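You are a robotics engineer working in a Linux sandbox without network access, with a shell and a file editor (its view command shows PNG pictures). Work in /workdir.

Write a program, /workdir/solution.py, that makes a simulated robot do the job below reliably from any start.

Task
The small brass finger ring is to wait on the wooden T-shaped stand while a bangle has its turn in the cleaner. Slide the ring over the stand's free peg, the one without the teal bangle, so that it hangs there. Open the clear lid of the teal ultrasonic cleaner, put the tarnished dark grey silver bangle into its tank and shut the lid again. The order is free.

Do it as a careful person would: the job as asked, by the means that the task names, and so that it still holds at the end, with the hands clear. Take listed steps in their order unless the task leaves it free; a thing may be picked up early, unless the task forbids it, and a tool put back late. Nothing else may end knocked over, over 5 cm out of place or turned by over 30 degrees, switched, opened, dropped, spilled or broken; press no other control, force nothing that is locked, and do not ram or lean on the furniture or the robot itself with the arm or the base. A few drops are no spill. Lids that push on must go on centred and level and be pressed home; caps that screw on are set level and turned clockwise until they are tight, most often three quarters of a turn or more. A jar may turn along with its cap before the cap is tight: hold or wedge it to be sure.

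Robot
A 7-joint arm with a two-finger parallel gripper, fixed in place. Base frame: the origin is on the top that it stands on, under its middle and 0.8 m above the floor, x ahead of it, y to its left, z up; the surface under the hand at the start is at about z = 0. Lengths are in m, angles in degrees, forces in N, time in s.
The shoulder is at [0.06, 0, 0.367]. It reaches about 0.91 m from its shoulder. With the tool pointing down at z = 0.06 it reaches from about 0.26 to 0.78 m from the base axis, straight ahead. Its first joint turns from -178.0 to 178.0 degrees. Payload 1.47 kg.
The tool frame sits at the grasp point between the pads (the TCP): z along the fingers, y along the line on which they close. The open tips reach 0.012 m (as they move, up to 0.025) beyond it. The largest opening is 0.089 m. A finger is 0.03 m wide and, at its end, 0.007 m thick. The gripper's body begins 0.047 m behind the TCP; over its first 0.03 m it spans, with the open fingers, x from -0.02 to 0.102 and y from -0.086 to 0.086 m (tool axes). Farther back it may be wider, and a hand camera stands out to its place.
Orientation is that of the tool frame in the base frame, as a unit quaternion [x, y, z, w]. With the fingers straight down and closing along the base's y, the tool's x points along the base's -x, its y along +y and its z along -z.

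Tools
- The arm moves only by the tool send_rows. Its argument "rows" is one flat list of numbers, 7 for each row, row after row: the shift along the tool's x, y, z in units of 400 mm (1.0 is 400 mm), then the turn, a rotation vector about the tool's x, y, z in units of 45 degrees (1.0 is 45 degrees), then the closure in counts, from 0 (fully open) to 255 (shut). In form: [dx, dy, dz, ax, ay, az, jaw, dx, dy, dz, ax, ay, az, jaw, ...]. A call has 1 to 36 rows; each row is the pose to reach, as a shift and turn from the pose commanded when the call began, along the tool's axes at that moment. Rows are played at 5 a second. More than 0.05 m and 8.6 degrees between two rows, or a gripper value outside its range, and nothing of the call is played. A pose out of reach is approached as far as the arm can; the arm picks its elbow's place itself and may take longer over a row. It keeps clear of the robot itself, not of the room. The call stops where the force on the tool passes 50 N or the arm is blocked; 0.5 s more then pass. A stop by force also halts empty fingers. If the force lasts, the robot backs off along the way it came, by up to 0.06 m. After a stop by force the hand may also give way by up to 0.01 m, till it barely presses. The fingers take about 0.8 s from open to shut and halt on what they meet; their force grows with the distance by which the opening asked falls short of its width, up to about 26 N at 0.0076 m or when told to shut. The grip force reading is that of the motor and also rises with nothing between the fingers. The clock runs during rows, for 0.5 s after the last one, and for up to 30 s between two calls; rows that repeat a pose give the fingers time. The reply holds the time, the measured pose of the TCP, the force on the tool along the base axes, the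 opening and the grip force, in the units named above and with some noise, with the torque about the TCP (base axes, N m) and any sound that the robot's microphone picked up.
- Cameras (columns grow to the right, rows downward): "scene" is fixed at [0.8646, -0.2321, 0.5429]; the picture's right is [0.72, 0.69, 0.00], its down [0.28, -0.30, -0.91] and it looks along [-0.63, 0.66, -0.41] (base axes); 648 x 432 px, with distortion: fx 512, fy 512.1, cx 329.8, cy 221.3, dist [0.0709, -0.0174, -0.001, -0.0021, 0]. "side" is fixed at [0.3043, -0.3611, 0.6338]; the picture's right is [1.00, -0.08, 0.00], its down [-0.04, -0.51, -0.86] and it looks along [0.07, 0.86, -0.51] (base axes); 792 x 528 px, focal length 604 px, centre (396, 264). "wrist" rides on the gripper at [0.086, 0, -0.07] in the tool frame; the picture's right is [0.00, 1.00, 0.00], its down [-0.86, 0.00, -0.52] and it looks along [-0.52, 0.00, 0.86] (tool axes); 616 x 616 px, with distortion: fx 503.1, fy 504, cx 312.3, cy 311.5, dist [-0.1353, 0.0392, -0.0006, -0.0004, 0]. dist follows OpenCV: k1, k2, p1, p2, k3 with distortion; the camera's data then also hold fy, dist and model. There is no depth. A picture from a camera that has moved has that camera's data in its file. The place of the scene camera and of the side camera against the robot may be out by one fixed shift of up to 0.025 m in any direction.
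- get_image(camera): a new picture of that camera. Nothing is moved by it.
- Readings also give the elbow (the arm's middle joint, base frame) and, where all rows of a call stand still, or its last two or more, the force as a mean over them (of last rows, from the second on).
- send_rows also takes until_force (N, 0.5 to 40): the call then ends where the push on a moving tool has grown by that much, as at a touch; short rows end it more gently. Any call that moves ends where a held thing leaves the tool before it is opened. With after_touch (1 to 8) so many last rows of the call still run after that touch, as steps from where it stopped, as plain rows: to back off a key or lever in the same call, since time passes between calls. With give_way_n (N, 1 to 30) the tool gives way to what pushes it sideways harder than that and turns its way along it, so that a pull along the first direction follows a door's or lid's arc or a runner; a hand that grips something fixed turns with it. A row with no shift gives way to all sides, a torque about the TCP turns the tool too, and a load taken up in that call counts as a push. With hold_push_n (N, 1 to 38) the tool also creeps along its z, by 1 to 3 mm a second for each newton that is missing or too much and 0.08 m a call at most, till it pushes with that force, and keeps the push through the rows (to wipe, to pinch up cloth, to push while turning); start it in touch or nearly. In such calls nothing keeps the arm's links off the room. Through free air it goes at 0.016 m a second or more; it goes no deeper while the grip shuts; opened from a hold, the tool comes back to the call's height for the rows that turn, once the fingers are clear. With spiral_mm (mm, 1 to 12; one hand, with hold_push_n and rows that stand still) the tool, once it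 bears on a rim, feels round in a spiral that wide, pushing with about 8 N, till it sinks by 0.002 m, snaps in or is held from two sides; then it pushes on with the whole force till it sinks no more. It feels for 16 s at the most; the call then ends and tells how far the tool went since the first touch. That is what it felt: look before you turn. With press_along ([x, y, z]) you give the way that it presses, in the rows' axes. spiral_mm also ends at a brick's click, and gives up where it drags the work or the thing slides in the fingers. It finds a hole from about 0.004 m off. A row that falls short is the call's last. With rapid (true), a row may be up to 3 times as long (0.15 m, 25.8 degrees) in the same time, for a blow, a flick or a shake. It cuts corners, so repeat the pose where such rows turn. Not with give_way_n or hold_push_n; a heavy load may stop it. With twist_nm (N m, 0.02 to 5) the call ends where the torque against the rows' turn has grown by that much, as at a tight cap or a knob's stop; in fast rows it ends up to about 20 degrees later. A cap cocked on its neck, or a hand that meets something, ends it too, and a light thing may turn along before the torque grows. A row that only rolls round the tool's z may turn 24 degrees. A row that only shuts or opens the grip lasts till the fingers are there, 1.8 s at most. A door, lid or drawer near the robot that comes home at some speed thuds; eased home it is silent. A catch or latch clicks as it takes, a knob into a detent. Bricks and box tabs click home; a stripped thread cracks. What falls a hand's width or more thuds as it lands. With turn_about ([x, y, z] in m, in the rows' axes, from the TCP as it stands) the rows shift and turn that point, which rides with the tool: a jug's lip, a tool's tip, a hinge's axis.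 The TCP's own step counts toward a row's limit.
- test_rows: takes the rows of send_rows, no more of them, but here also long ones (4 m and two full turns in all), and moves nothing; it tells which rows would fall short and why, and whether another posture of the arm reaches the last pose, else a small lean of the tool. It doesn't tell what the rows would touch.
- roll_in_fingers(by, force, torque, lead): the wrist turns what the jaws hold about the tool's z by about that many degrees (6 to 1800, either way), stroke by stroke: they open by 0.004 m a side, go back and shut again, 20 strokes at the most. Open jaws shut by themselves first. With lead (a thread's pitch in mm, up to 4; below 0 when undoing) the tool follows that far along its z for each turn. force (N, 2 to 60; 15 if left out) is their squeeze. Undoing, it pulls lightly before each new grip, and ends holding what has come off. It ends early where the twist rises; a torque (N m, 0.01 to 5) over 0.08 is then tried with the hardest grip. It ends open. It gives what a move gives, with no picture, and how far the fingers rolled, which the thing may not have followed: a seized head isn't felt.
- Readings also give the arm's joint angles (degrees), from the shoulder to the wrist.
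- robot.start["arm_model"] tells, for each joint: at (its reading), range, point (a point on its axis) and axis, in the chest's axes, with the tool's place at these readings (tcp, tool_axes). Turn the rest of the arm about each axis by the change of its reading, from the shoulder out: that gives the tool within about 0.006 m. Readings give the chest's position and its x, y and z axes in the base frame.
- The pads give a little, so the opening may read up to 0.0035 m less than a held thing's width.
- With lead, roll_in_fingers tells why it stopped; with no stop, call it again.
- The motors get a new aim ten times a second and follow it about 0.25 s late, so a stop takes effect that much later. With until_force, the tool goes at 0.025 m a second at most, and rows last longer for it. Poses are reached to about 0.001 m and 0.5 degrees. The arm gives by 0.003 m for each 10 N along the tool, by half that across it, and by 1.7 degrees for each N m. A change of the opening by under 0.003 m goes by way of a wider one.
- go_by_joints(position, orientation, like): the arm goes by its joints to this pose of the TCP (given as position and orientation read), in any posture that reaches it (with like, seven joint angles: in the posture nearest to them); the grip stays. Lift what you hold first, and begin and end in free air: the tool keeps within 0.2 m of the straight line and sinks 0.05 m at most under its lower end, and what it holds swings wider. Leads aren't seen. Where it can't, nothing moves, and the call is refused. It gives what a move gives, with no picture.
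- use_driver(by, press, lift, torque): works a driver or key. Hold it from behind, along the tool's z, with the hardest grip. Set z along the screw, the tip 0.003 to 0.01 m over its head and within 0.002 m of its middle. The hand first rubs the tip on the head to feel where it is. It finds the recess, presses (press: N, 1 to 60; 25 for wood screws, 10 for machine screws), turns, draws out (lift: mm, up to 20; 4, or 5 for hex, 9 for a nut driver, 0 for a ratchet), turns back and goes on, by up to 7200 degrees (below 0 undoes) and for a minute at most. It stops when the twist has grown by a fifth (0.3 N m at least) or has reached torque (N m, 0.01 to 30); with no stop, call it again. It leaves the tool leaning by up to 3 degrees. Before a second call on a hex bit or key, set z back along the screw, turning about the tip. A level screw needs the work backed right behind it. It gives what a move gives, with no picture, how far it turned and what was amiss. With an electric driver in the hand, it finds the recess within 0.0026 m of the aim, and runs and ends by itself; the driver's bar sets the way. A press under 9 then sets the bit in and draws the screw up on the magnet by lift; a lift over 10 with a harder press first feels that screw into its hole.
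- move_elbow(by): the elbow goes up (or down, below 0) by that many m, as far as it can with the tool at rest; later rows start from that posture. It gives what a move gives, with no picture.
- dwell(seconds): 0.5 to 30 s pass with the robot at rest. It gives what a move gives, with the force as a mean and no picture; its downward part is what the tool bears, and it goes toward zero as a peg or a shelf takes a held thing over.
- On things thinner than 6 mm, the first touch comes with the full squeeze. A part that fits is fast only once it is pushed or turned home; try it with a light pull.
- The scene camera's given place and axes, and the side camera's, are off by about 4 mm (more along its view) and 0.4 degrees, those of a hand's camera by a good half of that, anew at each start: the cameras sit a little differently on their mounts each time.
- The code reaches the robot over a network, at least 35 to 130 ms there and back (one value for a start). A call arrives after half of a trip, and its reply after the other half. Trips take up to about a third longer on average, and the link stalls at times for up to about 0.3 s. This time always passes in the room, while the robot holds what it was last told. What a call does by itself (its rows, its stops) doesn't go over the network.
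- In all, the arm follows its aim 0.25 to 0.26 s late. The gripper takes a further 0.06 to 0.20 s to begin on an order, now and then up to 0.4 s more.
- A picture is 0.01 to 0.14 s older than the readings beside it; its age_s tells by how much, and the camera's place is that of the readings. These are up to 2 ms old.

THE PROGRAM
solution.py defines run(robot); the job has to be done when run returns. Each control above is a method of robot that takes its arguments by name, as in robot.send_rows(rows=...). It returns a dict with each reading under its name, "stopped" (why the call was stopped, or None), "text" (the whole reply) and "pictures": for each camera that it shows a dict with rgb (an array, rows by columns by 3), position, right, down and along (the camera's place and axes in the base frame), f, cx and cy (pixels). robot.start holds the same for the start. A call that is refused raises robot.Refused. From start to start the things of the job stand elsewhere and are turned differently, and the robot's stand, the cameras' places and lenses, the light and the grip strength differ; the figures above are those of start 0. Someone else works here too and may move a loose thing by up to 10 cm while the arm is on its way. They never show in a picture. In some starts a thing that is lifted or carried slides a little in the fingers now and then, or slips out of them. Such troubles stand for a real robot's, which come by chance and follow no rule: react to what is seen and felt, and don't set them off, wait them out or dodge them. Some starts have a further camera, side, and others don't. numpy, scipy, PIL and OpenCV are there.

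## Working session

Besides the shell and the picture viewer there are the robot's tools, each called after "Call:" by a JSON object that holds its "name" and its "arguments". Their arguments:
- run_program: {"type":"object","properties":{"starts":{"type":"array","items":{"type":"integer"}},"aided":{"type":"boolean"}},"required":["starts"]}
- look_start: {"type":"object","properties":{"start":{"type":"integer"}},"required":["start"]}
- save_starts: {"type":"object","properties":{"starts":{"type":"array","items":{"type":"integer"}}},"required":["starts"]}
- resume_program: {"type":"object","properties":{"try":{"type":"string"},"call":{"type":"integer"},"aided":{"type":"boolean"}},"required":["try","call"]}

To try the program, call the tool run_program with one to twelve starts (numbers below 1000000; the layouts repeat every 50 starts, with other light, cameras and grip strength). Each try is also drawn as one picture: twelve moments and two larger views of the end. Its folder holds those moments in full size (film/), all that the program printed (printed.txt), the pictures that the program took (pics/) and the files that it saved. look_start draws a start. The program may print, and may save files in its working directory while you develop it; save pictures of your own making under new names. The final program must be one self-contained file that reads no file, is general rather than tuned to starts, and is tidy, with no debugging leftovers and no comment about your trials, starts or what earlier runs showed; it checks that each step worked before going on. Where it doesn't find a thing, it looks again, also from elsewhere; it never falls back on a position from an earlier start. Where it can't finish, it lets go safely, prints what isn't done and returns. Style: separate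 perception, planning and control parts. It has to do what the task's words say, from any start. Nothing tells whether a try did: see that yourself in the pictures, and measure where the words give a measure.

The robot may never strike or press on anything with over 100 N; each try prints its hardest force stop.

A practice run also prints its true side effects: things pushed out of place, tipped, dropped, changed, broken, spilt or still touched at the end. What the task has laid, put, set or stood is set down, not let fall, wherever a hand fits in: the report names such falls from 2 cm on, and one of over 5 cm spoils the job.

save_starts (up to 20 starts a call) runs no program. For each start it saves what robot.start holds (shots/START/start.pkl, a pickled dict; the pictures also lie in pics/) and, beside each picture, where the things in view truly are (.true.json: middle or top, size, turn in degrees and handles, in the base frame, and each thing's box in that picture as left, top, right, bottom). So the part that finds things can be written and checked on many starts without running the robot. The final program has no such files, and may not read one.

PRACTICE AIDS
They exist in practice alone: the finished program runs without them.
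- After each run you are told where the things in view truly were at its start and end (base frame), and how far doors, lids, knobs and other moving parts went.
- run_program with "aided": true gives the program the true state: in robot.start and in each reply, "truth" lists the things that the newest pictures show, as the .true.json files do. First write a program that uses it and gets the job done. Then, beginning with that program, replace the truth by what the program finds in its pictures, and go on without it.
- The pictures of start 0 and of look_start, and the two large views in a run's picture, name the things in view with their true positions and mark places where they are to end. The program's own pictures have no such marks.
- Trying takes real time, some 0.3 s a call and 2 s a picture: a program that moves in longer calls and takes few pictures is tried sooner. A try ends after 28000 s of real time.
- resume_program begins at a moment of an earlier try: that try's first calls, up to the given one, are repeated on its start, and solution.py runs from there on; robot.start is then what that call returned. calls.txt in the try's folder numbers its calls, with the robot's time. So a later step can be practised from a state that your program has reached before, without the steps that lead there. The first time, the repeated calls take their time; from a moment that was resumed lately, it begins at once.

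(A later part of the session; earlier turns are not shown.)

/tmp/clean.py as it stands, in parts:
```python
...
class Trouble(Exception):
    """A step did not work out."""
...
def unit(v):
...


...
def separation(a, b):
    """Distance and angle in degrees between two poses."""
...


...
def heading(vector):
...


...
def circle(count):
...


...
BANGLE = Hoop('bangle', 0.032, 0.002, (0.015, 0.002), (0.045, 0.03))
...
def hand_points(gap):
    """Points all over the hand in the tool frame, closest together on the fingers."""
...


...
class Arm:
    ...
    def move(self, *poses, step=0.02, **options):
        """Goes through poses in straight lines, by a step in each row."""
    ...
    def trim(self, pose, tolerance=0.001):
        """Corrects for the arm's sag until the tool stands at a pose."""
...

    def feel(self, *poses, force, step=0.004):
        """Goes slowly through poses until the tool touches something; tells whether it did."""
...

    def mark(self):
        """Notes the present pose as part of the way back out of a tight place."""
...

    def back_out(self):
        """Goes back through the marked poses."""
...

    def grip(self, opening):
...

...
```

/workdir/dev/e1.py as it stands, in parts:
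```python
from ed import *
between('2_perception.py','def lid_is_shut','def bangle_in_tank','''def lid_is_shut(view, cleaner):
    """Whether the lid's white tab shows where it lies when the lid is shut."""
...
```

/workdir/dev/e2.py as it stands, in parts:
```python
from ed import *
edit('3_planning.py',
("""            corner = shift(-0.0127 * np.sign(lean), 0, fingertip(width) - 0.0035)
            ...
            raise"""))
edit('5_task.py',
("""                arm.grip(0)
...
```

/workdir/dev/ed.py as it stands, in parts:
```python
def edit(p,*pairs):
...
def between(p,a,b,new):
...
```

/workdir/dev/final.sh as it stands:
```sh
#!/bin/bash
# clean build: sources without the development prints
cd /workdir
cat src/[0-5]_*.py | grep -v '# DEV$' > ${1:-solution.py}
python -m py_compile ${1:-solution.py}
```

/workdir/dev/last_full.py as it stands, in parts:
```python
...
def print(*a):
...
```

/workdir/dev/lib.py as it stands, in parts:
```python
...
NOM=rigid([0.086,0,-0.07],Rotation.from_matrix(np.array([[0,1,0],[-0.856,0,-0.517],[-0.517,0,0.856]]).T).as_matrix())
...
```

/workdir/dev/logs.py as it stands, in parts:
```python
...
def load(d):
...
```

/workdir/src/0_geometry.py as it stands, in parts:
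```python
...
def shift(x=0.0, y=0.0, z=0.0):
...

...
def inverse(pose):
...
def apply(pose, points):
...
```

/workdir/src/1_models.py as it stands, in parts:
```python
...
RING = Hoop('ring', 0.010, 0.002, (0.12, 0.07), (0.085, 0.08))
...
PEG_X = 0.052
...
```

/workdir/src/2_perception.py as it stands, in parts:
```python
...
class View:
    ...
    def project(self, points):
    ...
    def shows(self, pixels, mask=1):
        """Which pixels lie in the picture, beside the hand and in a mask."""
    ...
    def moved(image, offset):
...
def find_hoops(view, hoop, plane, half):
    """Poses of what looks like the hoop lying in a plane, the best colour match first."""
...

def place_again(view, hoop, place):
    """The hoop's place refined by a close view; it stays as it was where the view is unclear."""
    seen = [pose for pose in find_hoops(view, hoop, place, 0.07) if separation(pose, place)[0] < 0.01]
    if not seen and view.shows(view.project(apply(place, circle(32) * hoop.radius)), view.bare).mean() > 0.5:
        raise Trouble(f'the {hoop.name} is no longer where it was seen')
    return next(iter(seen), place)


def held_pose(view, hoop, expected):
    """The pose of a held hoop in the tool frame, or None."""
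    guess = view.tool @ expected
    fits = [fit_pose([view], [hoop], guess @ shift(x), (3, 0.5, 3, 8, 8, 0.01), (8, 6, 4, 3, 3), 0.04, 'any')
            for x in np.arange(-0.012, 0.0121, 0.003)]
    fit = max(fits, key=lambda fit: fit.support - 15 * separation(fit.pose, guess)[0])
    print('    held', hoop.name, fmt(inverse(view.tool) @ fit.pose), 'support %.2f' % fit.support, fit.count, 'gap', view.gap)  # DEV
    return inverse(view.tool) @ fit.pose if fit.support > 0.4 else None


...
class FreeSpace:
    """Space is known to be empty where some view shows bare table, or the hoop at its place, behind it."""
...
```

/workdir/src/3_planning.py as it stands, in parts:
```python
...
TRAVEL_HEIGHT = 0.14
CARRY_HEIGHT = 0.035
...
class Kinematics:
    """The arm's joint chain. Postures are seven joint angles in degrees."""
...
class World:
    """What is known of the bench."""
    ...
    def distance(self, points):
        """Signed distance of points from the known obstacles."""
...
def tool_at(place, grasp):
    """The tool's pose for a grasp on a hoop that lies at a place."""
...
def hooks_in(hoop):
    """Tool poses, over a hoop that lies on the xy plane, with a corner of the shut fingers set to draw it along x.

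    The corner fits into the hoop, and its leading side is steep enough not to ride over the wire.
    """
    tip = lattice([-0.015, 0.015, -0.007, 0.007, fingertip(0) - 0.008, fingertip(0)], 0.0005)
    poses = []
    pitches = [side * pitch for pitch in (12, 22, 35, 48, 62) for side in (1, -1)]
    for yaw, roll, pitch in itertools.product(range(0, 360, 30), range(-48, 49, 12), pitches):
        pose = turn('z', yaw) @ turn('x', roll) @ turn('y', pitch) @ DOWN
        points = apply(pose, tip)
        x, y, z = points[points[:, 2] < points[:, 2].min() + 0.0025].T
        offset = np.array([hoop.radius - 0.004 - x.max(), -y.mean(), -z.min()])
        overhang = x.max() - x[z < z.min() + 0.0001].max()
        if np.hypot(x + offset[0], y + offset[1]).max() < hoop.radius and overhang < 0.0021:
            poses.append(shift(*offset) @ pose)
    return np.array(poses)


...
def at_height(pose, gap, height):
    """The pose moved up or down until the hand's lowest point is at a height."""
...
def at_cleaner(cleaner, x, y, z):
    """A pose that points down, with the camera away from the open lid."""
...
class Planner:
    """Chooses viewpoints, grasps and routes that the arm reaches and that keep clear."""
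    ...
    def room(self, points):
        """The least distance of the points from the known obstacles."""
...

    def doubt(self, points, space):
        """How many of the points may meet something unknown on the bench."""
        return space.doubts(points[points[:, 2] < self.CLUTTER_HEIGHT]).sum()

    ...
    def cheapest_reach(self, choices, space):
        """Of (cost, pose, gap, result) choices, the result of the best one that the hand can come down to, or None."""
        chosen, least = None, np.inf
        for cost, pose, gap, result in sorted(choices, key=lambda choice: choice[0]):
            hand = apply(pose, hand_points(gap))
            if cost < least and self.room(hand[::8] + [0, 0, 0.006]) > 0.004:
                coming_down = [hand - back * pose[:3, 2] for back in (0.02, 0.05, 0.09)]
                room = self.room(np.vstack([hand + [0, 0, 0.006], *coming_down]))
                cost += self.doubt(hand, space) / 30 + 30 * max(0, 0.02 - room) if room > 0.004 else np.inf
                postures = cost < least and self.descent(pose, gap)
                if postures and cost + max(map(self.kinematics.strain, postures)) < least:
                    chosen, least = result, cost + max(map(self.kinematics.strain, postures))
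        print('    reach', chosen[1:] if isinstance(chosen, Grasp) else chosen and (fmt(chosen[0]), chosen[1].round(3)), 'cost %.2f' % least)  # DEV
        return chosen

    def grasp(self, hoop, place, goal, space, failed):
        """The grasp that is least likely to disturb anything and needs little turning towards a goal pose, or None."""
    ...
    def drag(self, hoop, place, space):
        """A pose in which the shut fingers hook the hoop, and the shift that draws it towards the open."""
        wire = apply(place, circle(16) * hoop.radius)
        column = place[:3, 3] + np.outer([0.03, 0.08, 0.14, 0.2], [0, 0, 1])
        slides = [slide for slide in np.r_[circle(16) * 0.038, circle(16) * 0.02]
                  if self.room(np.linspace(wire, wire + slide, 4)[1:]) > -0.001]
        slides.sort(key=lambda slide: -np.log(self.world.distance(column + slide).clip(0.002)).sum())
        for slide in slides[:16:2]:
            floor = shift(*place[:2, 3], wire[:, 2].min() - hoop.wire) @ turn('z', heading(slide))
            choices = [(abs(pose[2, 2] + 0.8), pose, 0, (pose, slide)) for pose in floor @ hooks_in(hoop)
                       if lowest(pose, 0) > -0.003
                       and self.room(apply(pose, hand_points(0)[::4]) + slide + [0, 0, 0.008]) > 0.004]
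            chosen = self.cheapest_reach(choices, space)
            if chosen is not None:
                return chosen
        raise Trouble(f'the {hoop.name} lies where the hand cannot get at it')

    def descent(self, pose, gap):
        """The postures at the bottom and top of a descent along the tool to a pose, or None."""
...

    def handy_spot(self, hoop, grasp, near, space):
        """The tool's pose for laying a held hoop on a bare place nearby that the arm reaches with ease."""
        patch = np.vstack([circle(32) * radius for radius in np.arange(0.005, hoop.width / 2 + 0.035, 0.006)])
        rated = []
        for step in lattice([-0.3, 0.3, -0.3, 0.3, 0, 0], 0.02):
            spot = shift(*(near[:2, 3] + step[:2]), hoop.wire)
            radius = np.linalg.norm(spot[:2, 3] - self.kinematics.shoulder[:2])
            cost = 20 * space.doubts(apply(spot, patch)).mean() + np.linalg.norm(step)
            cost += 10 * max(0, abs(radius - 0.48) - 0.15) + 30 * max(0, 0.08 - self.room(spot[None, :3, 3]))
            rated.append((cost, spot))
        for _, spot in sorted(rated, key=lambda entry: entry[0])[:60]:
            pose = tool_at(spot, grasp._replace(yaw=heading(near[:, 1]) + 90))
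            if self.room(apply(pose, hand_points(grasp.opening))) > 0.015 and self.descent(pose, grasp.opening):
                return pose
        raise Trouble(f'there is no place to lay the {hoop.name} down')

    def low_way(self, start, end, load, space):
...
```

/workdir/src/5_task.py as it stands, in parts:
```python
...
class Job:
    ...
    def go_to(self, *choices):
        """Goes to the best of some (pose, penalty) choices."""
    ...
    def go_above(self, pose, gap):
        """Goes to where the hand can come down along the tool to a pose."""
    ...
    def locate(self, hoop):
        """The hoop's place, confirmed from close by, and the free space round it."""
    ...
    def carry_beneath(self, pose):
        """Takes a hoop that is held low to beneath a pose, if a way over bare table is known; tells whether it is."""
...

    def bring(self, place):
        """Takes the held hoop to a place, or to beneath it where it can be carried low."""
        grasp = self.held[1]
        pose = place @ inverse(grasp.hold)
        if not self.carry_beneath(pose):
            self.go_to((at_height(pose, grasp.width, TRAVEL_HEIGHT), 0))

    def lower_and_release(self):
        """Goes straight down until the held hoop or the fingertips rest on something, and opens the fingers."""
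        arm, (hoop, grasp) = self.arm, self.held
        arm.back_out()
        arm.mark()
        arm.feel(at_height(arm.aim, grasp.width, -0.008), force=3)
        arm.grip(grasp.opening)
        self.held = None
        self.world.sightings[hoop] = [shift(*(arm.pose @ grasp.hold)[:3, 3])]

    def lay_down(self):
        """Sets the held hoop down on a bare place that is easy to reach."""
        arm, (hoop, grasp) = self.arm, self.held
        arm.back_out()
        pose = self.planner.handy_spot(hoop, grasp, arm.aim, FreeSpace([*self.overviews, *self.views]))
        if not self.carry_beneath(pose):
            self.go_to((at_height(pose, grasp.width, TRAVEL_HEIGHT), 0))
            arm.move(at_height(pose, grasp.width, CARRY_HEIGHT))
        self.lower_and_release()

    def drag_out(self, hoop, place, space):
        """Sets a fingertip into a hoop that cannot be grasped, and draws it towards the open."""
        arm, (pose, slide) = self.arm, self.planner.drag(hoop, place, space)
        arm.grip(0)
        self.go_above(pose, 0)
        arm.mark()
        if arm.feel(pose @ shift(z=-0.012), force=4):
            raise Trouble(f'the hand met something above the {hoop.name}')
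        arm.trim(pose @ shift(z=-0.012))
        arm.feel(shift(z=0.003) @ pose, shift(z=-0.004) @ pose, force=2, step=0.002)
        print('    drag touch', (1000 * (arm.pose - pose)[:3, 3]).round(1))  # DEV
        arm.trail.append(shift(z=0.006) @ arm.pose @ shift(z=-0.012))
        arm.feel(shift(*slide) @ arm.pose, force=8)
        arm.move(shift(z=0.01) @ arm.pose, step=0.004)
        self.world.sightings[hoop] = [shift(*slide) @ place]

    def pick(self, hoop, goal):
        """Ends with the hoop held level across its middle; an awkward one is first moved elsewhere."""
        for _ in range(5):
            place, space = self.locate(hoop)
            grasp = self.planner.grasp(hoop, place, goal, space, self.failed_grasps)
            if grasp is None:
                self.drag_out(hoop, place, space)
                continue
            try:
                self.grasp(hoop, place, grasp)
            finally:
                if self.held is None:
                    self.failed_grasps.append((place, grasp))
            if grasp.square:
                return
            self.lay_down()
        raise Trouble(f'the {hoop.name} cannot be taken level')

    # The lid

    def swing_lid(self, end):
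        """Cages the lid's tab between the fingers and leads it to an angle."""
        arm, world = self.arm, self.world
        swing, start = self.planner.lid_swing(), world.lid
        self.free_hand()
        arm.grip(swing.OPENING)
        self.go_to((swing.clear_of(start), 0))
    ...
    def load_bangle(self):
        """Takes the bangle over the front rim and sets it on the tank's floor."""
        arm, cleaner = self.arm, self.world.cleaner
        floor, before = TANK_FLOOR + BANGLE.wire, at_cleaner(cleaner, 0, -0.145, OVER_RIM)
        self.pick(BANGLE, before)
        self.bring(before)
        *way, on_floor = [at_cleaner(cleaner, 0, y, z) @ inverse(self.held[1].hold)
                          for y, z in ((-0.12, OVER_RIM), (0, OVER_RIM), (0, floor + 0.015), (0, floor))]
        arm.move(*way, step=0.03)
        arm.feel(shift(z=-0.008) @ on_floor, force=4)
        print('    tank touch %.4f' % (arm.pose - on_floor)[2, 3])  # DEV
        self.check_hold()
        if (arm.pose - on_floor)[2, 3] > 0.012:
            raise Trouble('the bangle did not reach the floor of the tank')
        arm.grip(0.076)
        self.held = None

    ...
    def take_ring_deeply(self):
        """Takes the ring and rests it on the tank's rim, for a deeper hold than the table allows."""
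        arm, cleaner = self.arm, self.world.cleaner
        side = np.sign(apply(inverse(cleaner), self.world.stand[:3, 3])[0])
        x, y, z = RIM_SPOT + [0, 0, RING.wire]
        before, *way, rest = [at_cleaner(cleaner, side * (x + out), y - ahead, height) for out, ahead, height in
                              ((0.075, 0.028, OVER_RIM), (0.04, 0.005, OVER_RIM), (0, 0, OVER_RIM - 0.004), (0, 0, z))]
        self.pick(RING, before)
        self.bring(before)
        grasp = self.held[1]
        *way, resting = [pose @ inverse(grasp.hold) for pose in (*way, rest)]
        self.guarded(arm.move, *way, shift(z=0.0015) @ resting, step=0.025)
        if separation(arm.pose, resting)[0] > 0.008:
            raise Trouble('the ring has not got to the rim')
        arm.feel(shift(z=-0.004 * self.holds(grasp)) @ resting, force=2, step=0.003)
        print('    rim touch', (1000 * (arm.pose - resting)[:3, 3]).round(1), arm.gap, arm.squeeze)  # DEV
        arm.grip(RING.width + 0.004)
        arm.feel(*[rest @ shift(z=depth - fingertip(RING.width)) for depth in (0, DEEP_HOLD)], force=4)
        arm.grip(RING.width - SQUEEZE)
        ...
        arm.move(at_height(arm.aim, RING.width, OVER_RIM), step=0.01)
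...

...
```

```bash
cd /workdir && cp -r src src_v6 && cat > dev/t35.py <<'E'
from lib import *
import io,contextlib
L=load('/workdir/runs/024_start10'); kin=Kinematics(L['start'])
c=shift(0.56,0.36); w=World(); w.cleaner=c; w.stand=c@shift(-0.17,0.08); w.lid=float(sys.argv[2]); w.free_peg=PEG_X
pl=Planner(kin,w,NOM)
_all=grasps_on
class S:
    def doubts(s,p): return np.zeros(p.shape[:-1],bool)
goal=at_cleaner(c,-0.15,-0.05,0.1)
for x,y,z in eval(sys.argv[1]):
    p=c@shift(x/1000,y/1000,z/1000); t=time.time(); out=[]
    for k in range(5):
        with contextlib.redirect_stdout(io.StringIO()):
            grasps_on=lambda h:(g for g in _all(h) if abs(g.lean)<=30)
            g=pl.grasp(RING,p,goal,S(),[])
            if g: out.append('grasp %d'%g.lean); break
            try: pose,s=pl.drag(RING,p,S())
            except Trouble:
                grasps_on=_all; g=pl.grasp(RING,p,goal,S(),[]); out.append('X steep %s'%(g and g.lean)); break
        p=shift(*s*0.88)@p
        if z==17 and w.distance(p[:3,3]-[0,0,0.004])>0: p[2,3]=0.002
        out.append('t%d>%s'%(np.degrees(np.arccos(-pose[2,2])),(1000*apply(inverse(c),p[:3,3])[:2]).round()))
    print((x,y,z),*out,'%.0fs'%(time.time()-t),flush=True)
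E
cd dev; (timeout 550 python t35.py "[(x,y,17) for x in (-230,-200,-170,-140,-110) for y in (50,70,85,110) if not (x==-170 and y>80)]" 98 > /tmp/a.txt &  timeout 550 python t35.py "[(x,y,2) for x in (-200,-170,-140,-120,-100) for y in (-40,-15,5,25)]" 98 > /tmp/b.txt; wait); cat /tmp/a.txt /tmp/b.txt
```

```text
(-230, 50, 17) grasp -40 1s
(-230, 70, 17) t56>[-263.   77.] grasp -40 9s
(-230, 85, 17) t49>[-237.  118.] grasp 50 7s
(-230, 110, 17) t49>[-237.  143.] t36>[-269.  149.] grasp 22 10s
(-200, 50, 17) grasp -40 2s
(-200, 70, 17) t49>[-167.   63.] grasp -40 6s
(-200, 85, 17) t67>[-172.   66.] t41>[-154.   39.] grasp -30 9s
(-200, 110, 17) t62>[-207.  143.] t49>[-203.  160.] grasp 50 8s
(-170, 50, 17) grasp -40 2s
(-170, 70, 17) t41>[-151.   42.] grasp -30 6s
(-140, 50, 17) grasp -40 2s
(-140, 70, 17) grasp 58 2s
(-140, 85, 17) t48>[-155.   75.] grasp 58 7s
(-140, 110, 17) X steep None 10s
(-110, 50, 17) t51>[-103.   17.] X steep None 15s
(-110, 70, 17) t48>[-143.   63.] grasp 58 3s
(-110, 85, 17) t56>[-113.  102.] X steep None 15s
(-110, 110, 17) X steep None 10s
(-200, -40, 2) grasp 0 1s
(-200, -15, 2) grasp 0 1s
(-200, 5, 2) grasp -22 1s
(-200, 25, 2) grasp 50 1s
(-170, -40, 2) grasp 0 1s
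(-170, -15, 2) grasp 0 1s
(-170, 5, 2) grasp -22 1s
(-170, 25, 2) grasp 50 2s
(-140, -40, 2) grasp 0 2s
(-140, -15, 2) grasp 0 2s
(-140, 5, 2) grasp 30 3s
(-140, 25, 2) t41>[-147.   -8.] grasp -22 10s
(-120, -40, 2) grasp 0 1s
(-120, -15, 2) grasp 40 2s
(-120, 5, 2) grasp 50 2s
(-120, 25, 2) t41>[-139.   -3.] grasp -22 6s
(-100, -40, 2) grasp 0 1s
(-100, -15, 2) t41>[-133.   -8.] grasp 22 7s
(-100, 5, 2) t41>[-133.   12.] grasp 50 8s
(-100, 25, 2) X steep None 8s
```

```bash
cd /workdir/dev && sed -i 's/^import io,contextlib/import io,contextlib,lib/; s/            grasps_on=lambda/            lib.grasps_on=lambda/; s/                grasps_on=_all/                lib.grasps_on=_all/' t35.py && (timeout 560 python t35.py "[(x,y,17) for x in (-230,-200,-170,-140,-110) for y in (50,70,85,110) if not (x==-170 and y>80)]" 98 > /tmp/a.txt &  timeout 560 python t35.py "[(x,y,2) for x in (-200,-170,-140,-120,-100) for y in (-40,-15,5,25)]" 98 > /tmp/b.txt; wait); cat /tmp/a.txt /tmp/b.txt
```

```text
(-230, 50, 17) t48>[-237.   17.] t32>[-243.  -16.] grasp 0 19s
(-230, 70, 17) t56>[-263.   77.] t41>[-296.   83.] grasp -22 13s
(-230, 85, 17) t49>[-237.  118.] t49>[-230.  151.] t36>[-263.  157.] grasp 30 13s
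(-230, 110, 17) t49>[-237.  143.] t36>[-269.  149.] grasp 22 8s
(-200, 50, 17) t41>[-207.   17.] t36>[-213.  -16.] grasp 0 14s
(-200, 70, 17) t49>[-167.   63.] t41>[-161.   31.] X steep None 18s
(-200, 85, 17) t67>[-172.   66.] t41>[-154.   39.] grasp -30 8s
(-200, 110, 17) t62>[-207.  143.] t49>[-203.  160.] t48>[-186.  163.] t48>[-169.  167.] X steep None 21s
(-170, 50, 17) t32>[-163.   17.] t36>[-170.  -16.] grasp 0 13s
(-170, 70, 17) t41>[-151.   42.] grasp -30 5s
(-140, 50, 17) t34>[-147.   17.] t41>[-153.  -16.] grasp 0 10s
(-140, 70, 17) t41>[-147.   37.] X steep None 7s
(-140, 85, 17) t48>[-155.   75.] t41>[-148.   42.] t36>[-155.   10.] grasp -30 14s
(-140, 110, 17) X steep None 10s
(-110, 50, 17) t51>[-103.   17.] X steep None 15s
(-110, 70, 17) t48>[-143.   63.] t37>[-149.   31.] X steep None 13s
(-110, 85, 17) t56>[-113.  102.] X steep None 14s
(-110, 110, 17) X steep None 8s
(-200, -40, 2) grasp 0 1s
(-200, -15, 2) grasp 0 1s
(-200, 5, 2) grasp -22 1s
(-200, 25, 2) t41>[-207.   -8.] grasp 0 8s
(-170, -40, 2) grasp 0 1s
(-170, -15, 2) grasp 0 1s
(-170, 5, 2) grasp -22 2s
(-170, 25, 2) t41>[-163.   -8.] grasp 0 6s
(-140, -40, 2) grasp 0 2s
(-140, -15, 2) grasp 0 2s
(-140, 5, 2) grasp 30 2s
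(-140, 25, 2) t41>[-147.   -8.] grasp -22 10s
(-120, -40, 2) grasp 0 1s
(-120, -15, 2) t37>[-148.  -34.] grasp 0 8s
(-120, 5, 2) t16>[-139.  -23.] grasp 0 8s
(-120, 25, 2) t41>[-139.   -3.] grasp -22 6s
(-100, -40, 2) grasp 0 1s
(-100, -15, 2) t41>[-133.   -8.] grasp 22 8s
(-100, 5, 2) t41>[-133.   12.] t37>[-151.  -16.] grasp 0 14s
(-100, 25, 2) X steep None 7s
```

```bash
cd /workdir/dev && cat > t36.py <<'E'
from lib import *
import pickle
L=pickle.load(open('/workdir/runs/036_start30/log.pkl','rb'))
print(L['start']['joint angles'],L['start']['position'],L['start']['arm_model']['range'])
for n,kw,o in L['calls'][:9]:
    if n=='go_by_joints': print(np.round(kw['position'],3),np.round(kw['like']),o if not isinstance(o,dict) else o['joint angles'])
import collections
cnt=collections.Counter()
for d in sorted(glob.glob('/workdir/runs/0[23]*')):
    try: L=pickle.load(open(d+'/log.pkl','rb'))
    except: continue
    last=L['start']; seen=set()
    for k,(n,kw,o) in enumerate(L['calls']):
        if isinstance(o,dict):
            if 'joint angles' in o: last=o
        else:
            key=(tuple(np.round(np.array(last['joint angles'])/5)),tuple(np.round(np.array(kw.get('like',[0]))/5)))
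            if key not in seen: print(d[-11:],k,n,np.round(last['joint angles']),'->',np.round(kw.get('like',[0])),np.round(last['position'],2),np.round(kw.get('position',[0]),2),o[1][:40])
            seen.add(key)
E
python t36.py
```

```text
[-90.8, -59.5, 46.5, 118.7, 40.6, 106.0, 130.6] [0.393, -0.0287, 0.4513] [[-175.0, 175.0], [-116.0, 118.0], [-175.0, 175.0], [-3.0, 181.0], [-175.0, 175.0], [-95.0, 178.0], [-175.0, 175.0]]
[ 0.377 -0.089  0.481] [-66. -54.  31. 131.  27.  80.  87.] ('refused', 'it found no way there; nothing moved')
[ 0.382 -0.115  0.479] [-53. -52.  23. 138.  20.  67.  65.] ('refused', 'it found no way there; nothing moved')
[ 0.378 -0.074  0.477] [-72. -56.  35. 128.  30.  86.  98.] ('refused', 'it found no way there; nothing moved')
[ 0.388 -0.033  0.481] [-56. -54.  31. 131.  27.  80.  87.] ('refused', 'it found no way there; nothing moved')
[ 0.401 -0.027  0.479] [-38. -52.  23. 138.  20.  67.  65.] [-37.0, -51.6, 22.8, 137.8, 19.5, 66.4, 65.9]
[0.444 0.103 0.415] [ 15. -44.  -0. 157.   0.  27.  -0.] [15.2, -44.0, -0.3, 156.5, 0.2, 27.6, -0.4]
[0.444 0.101 0.415] [ 15. -44.  -0. 156.   0.  28.  -1.] [15.2, -43.9, -0.7, 156.3, 0.2, 27.7, -0.7]
031_start30 0 go_by_joints [-91. -60.  46. 119.  41. 106. 131.] -> [-66. -54.  31. 131.  27.  80.  87.] [ 0.39 -0.03  0.45] [ 0.38 -0.09  0.48] it found no way there; nothing moved
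031_start30 1 go_by_joints [-91. -60.  46. 119.  41. 106. 131.] -> [-56. -54.  31. 131.  27.  80.  87.] [ 0.39 -0.03  0.45] [ 0.39 -0.03  0.48] it found no way there; nothing moved
031_start30 2 go_by_joints [-91. -60.  46. 119.  41. 106. 131.] -> [-76. -54.  31. 131.  27.  80.  87.] [ 0.39 -0.03  0.45] [ 0.36 -0.14  0.48] it found no way there; nothing moved
034_start13 95 go_by_joints [-45. -45.   0. 157.  -1.  27.   1.] -> [-75. -44.   0. 157.  -1.  27.   1.] [ 0.34 -0.28  0.41] [ 0.16 -0.38  0.41] it found no way there; nothing moved
034_start16 93 go_by_joints [-44. -44.  -0. 157.  -1.  26.   1.] -> [-75. -44.  -0. 157.   0.  27.  -0.] [ 0.34 -0.28  0.41] [ 0.16 -0.38  0.41] it found no way there; nothing moved
036_start30 0 go_by_joints [-91. -60.  46. 119.  41. 106. 131.] -> [-66. -54.  31. 131.  27.  80.  87.] [ 0.39 -0.03  0.45] [ 0.38 -0.09  0.48] it found no way there; nothing moved
036_start30 1 go_by_joints [-91. -60.  46. 119.  41. 106. 131.] -> [-53. -52.  23. 138.  20.  67.  65.] [ 0.39 -0.03  0.45] [ 0.38 -0.11  0.48] it found no way there; nothing moved
036_start30 2 go_by_joints [-91. -60.  46. 119.  41. 106. 131.] -> [-72. -56.  35. 128.  30.  86.  98.] [ 0.39 -0.03  0.45] [ 0.38 -0.07  0.48] it found no way there; nothing moved
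036_start30 3 go_by_joints [-91. -60.  46. 119.  41. 106. 131.] -> [-56. -54.  31. 131.  27.  80.  87.] [ 0.39 -0.03  0.45] [ 0.39 -0.03  0.48] it found no way there; nothing moved
```

```bash
cd /workdir && python - <<'E'
import sys; sys.path.insert(0,'dev')
from ed import *
between('2_perception.py','def place_again','def held_pose','''def place_again(view, hoop, place):
    """The hoop's place refined by a close view; it stays as it was where the view is unclear or grazing."""
    seen = [pose for pose in find_hoops(view, hoop, place, 0.07) if separation(pose, place)[0] < 0.01]
    if not seen and view.shows(view.project(apply(place, circle(32) * hoop.radius)), view.bare).mean() > 0.5:
        raise Trouble(f'the {hoop.name} is no longer where it was seen')
    grazing = unit(view.pose[:3, 3] - place[:3, 3]) @ place[:3, 2] < 0.5
    return place if grazing or not seen else seen[0]


''')
edit('3_planning.py',
('''    def doubt(self, points, space):''','''    def is_cramped(self, place):
        """Whether a place lies close to the cleaner or the stand."""
        return self.room(place[None, :3, 3]) < 0.06

    def doubt(self, points, space):'''),
('''and the shift that draws it towards the open."""''','''and the shift that draws it towards the open, or None."""'''),
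('''                return chosen
        raise Trouble(f'the {hoop.name} lies where the hand cannot get at it')
''','''                return chosen
        return None
'''),
('''    def handy_spot(self, hoop, grasp, near, space):
        """The tool's pose for laying a held hoop on a bare place nearby that the arm reaches with ease."""
''','''    def handy_spots(self, hoop, grasp, near, space):
        """Some poses of the tool for laying a held hoop on a bare place nearby that the arm reaches with ease."""
'''),
('''        for _, spot in sorted(rated, key=lambda entry: entry[0])[:60]:
            pose = tool_at(spot, grasp._replace(yaw=heading(near[:, 1]) + 90))
            if self.room(apply(pose, hand_points(grasp.opening))) > 0.015 and self.descent(pose, grasp.opening):
                return pose
        raise Trouble(f'there is no place to lay the {hoop.name} down')
''','''        poses = []
        for _, spot in sorted(rated, key=lambda entry: entry[0])[:80]:
            pose = tool_at(spot, grasp._replace(yaw=heading(near[:, 1]) + 90))
            if (all(separation(pose, other)[0] > 0.05 for other in poses)
                    and self.room(apply(pose, hand_points(grasp.opening))) > 0.015 and self.descent(pose, grasp.opening)):
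                poses.append(pose)
        return poses[:5]
'''),
)
between('5_task.py','    def bring(self, place):','    def lower_and_release','')
between('5_task.py','    def lay_down(self):','    # The lid','''    def lay_down(self):
        """Sets the held hoop down on a bare place that is easy to reach.

        A leaning hold is too unsure for a high way round: with no low way, the hoop is set down on the spot.
        """
        arm, (hoop, grasp) = self.arm, self.held
        arm.back_out()
        spots = self.planner.handy_spots(hoop, grasp, arm.aim, FreeSpace([*self.overviews, *self.views]))
        if not any(map(self.carry_beneath, spots)) and grasp.lean == 0:
            self.go_to(*[(at_height(pose, grasp.width, TRAVEL_HEIGHT), rank) for rank, pose in enumerate(spots)])
            arm.move(at_height(arm.aim, grasp.width, CARRY_HEIGHT))
        self.lower_and_release()

    def drag_out(self, hoop, place, pose, slide):
        """Sets a fingertip into a hoop that is hard to grasp, and draws it towards the open."""
        arm = self.arm
        arm.grip(0)
        self.go_above(pose, 0)
        arm.mark()
        if arm.feel(pose @ shift(z=-0.012), force=4):
            raise Trouble(f'the hand met something above the {hoop.name}')
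        arm.trim(pose @ shift(z=-0.012))
        arm.feel(shift(z=0.003) @ pose, shift(z=-0.004) @ pose, force=2, step=0.002)
        print('    drag touch', (1000 * (arm.pose - pose)[:3, 3]).round(1))  # DEV
        arm.trail.append(shift(z=0.006) @ arm.pose @ shift(z=-0.012))
        arm.feel(shift(*slide) @ arm.pose, force=8)
        arm.move(shift(z=0.01) @ arm.pose, step=0.004)
        self.world.sightings[hoop] = [shift(*slide) @ place]

    def pick(self, hoop, goal):
        """Ends with the hoop held level across its middle, and gives where it lay. An awkward one is first moved."""
        for attempt in range(7):
            place, space = self.locate(hoop)
            grasp = self.planner.grasp(hoop, place, goal, space, self.failed_grasps)
            unsure = grasp is None or (hoop is RING and grasp.lean and attempt < 4 and self.planner.is_cramped(place))
            drag = unsure and self.planner.drag(hoop, place, space)
            if drag:
                self.drag_out(hoop, place, *drag)
                continue
            if grasp is None:
                raise Trouble(f'the {hoop.name} lies where the hand cannot get at it')
            try:
                self.grasp(hoop, place, grasp)
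            finally:
                if self.held is None:
                    self.failed_grasps.append((place, grasp))
            if grasp.square:
                return place
            self.lay_down()
        raise Trouble(f'the {hoop.name} cannot be taken level')

    def fetch(self, hoop, goal):
        """Takes the hoop to beneath a place or, where it cannot be carried low, to above it."""
        for first in (True, False):
            place = self.pick(hoop, goal)
            pose = goal @ inverse(self.held[1].hold)
            if self.carry_beneath(pose):
                return
            if not (first and self.planner.is_cramped(place)):
                break
            self.lay_down()  # in the open, the hand can take it the way round that suits the goal
        self.go_to((at_height(pose, self.held[1].width, TRAVEL_HEIGHT), 0))

''')
edit('5_task.py',
("        self.pick(BANGLE, before)\n        self.bring(before)\n","        self.fetch(BANGLE, before)\n"),
("        self.pick(RING, before)\n        self.bring(before)\n","        self.fetch(RING, before)\n"))
E
dev/final.sh /tmp/clean.py; python dev/lint.py /tmp/clean.py; cat dev/x_drop.py dev/x_nook.py; cat dev/startpos.txt
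```

```text
unused def run
1078 122 and self.room(apply(pose, hand_points(grasp.opening))) > 0.015 and self.descent(pose, grasp.opening)):


_POS = eval(open('/workdir/dev/startpos.txt').read())
_SCN = eval(open('/workdir/dev/scn.txt').read())
def run(robot):
    n = min(_POS, key=lambda k: np.linalg.norm(np.subtract(_POS[k], robot.start['position'])))
    where, x, y, z = _SCN[n]
    job = Job(robot); job.get_bearings(); job.open_lid(); job.look_at_stand()
    arm, w = job.arm, job.world
    job.take_ring_deeply()
    hold = inverse(job.held[1].hold)
    if where == 'stand':
        arm.move(at_stand(w.stand, w.free_peg, -0.085, 0.228) @ hold); arm.mark()
        arm.feel(at_stand(w.stand, x / 1000, y / 1000, z / 1000) @ hold, force=3)
    else:
        arm.move(at_height(arm.aim, 0.024, 0.115)); 
        arm.move(at_cleaner(w.cleaner, x / 1000, y / 1000, 0.13) @ hold)
    arm.grip(0.032)
    print('let go at', fmt(inverse(w.cleaner) @ arm.pose))
    job.guarded(job.check_hold)
    print('result', job.achieve(job.hang_ring, job.ring_hangs, 3))


_POS = eval(open('/workdir/dev/startpos.txt').read())
_SCN = eval(open('/workdir/dev/scn.txt').read())
def run(robot):
    n = min(_POS, key=lambda k: np.linalg.norm(np.subtract(_POS[k], robot.start['position'])))
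    name, x, y, z, yaw, pitch = _SCN[n]
    hoop = RING if name == 'ring' else BANGLE
    job = Job(robot); job.get_bearings(); job.open_lid(); job.look_at_stand()
    c = job.world.cleaner
    goal = c @ shift(x / 1000, y / 1000, z / 1000) @ turn('z', yaw) @ turn('y', pitch) @ DOWN
    while not job.held: job.guarded(job.pick, hoop, goal); job.guarded(job.check_hold)
    pose = goal @ inverse(job.held[1].hold)
    job.get_clear(); top = at_height(pose, hoop.width, 0.14); job.arm.move(shift(*(top - job.arm.aim)[:3, 3] * [1, 0, 1]) @ rigid(job.arm.aim[:3, 3], top[:3, :3]), top)
    job.arm.mark()
    job.arm.feel(pose, force=3)
    job.arm.grip(hoop.width + 0.004); job.held = None
    job.world.sightings[hoop] = [shift(*goal[:2, 3])]
    print('left it at', fmt(inverse(c) @ job.arm.pose))
    print('result', job.achieve(job.hang_ring, job.ring_hangs, 3) if hoop is RING else job.achieve(job.load_bangle, job.bangle_is_loaded, 3))
{3: [0.2036, 0.3942, 0.3652], 8: [0.0987, 0.3964, 0.4079], 11: [0.1381, 0.4305, 0.4565], 12: [0.3938, -0.0105, 0.3912], 21: [0.364, 0.2859, 0.4376], 9: [0.3863, -0.0665, 0.3924], 13: [0.4077, 0.2793, 0.4376], 14: [0.1786, 0.3378, 0.3847], 16: [0.1918, 0.4237, 0.4162], 19: [0.2099, 0.4019, 0.4326], 24: [0.39, 0.2489, 0.4397]}
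```

```bash
cd /workdir && python - <<'E'
import sys; sys.path.insert(0,'dev')
from ed import *
edit('3_planning.py',
('''            if (all(separation(pose, other)[0] > 0.05 for other in poses)
                    and self.room(apply(pose, hand_points(grasp.opening))) > 0.015 and self.descent(pose, grasp.opening)):
                poses.append(pose)
''','''            new = all(separation(pose, other)[0] > 0.05 for other in poses)
            if new and self.room(apply(pose, hand_points(grasp.opening))) > 0.015 and self.descent(pose, grasp.opening):
                poses.append(pose)
'''))
E
dev/final.sh /tmp/clean.py; python dev/lint.py /tmp/clean.py
echo "{3:('cleaner',-100,-25,0),8:('cleaner',-115,-12,0),11:('stand',52,-55,222),12:('stand',10,-45,120),13:('stand',-5,-25,100),14:('stand',30,-30,110)}" > dev/scn.txt; dev/build.sh dev/x_drop.py
```

```text
unused def run
```

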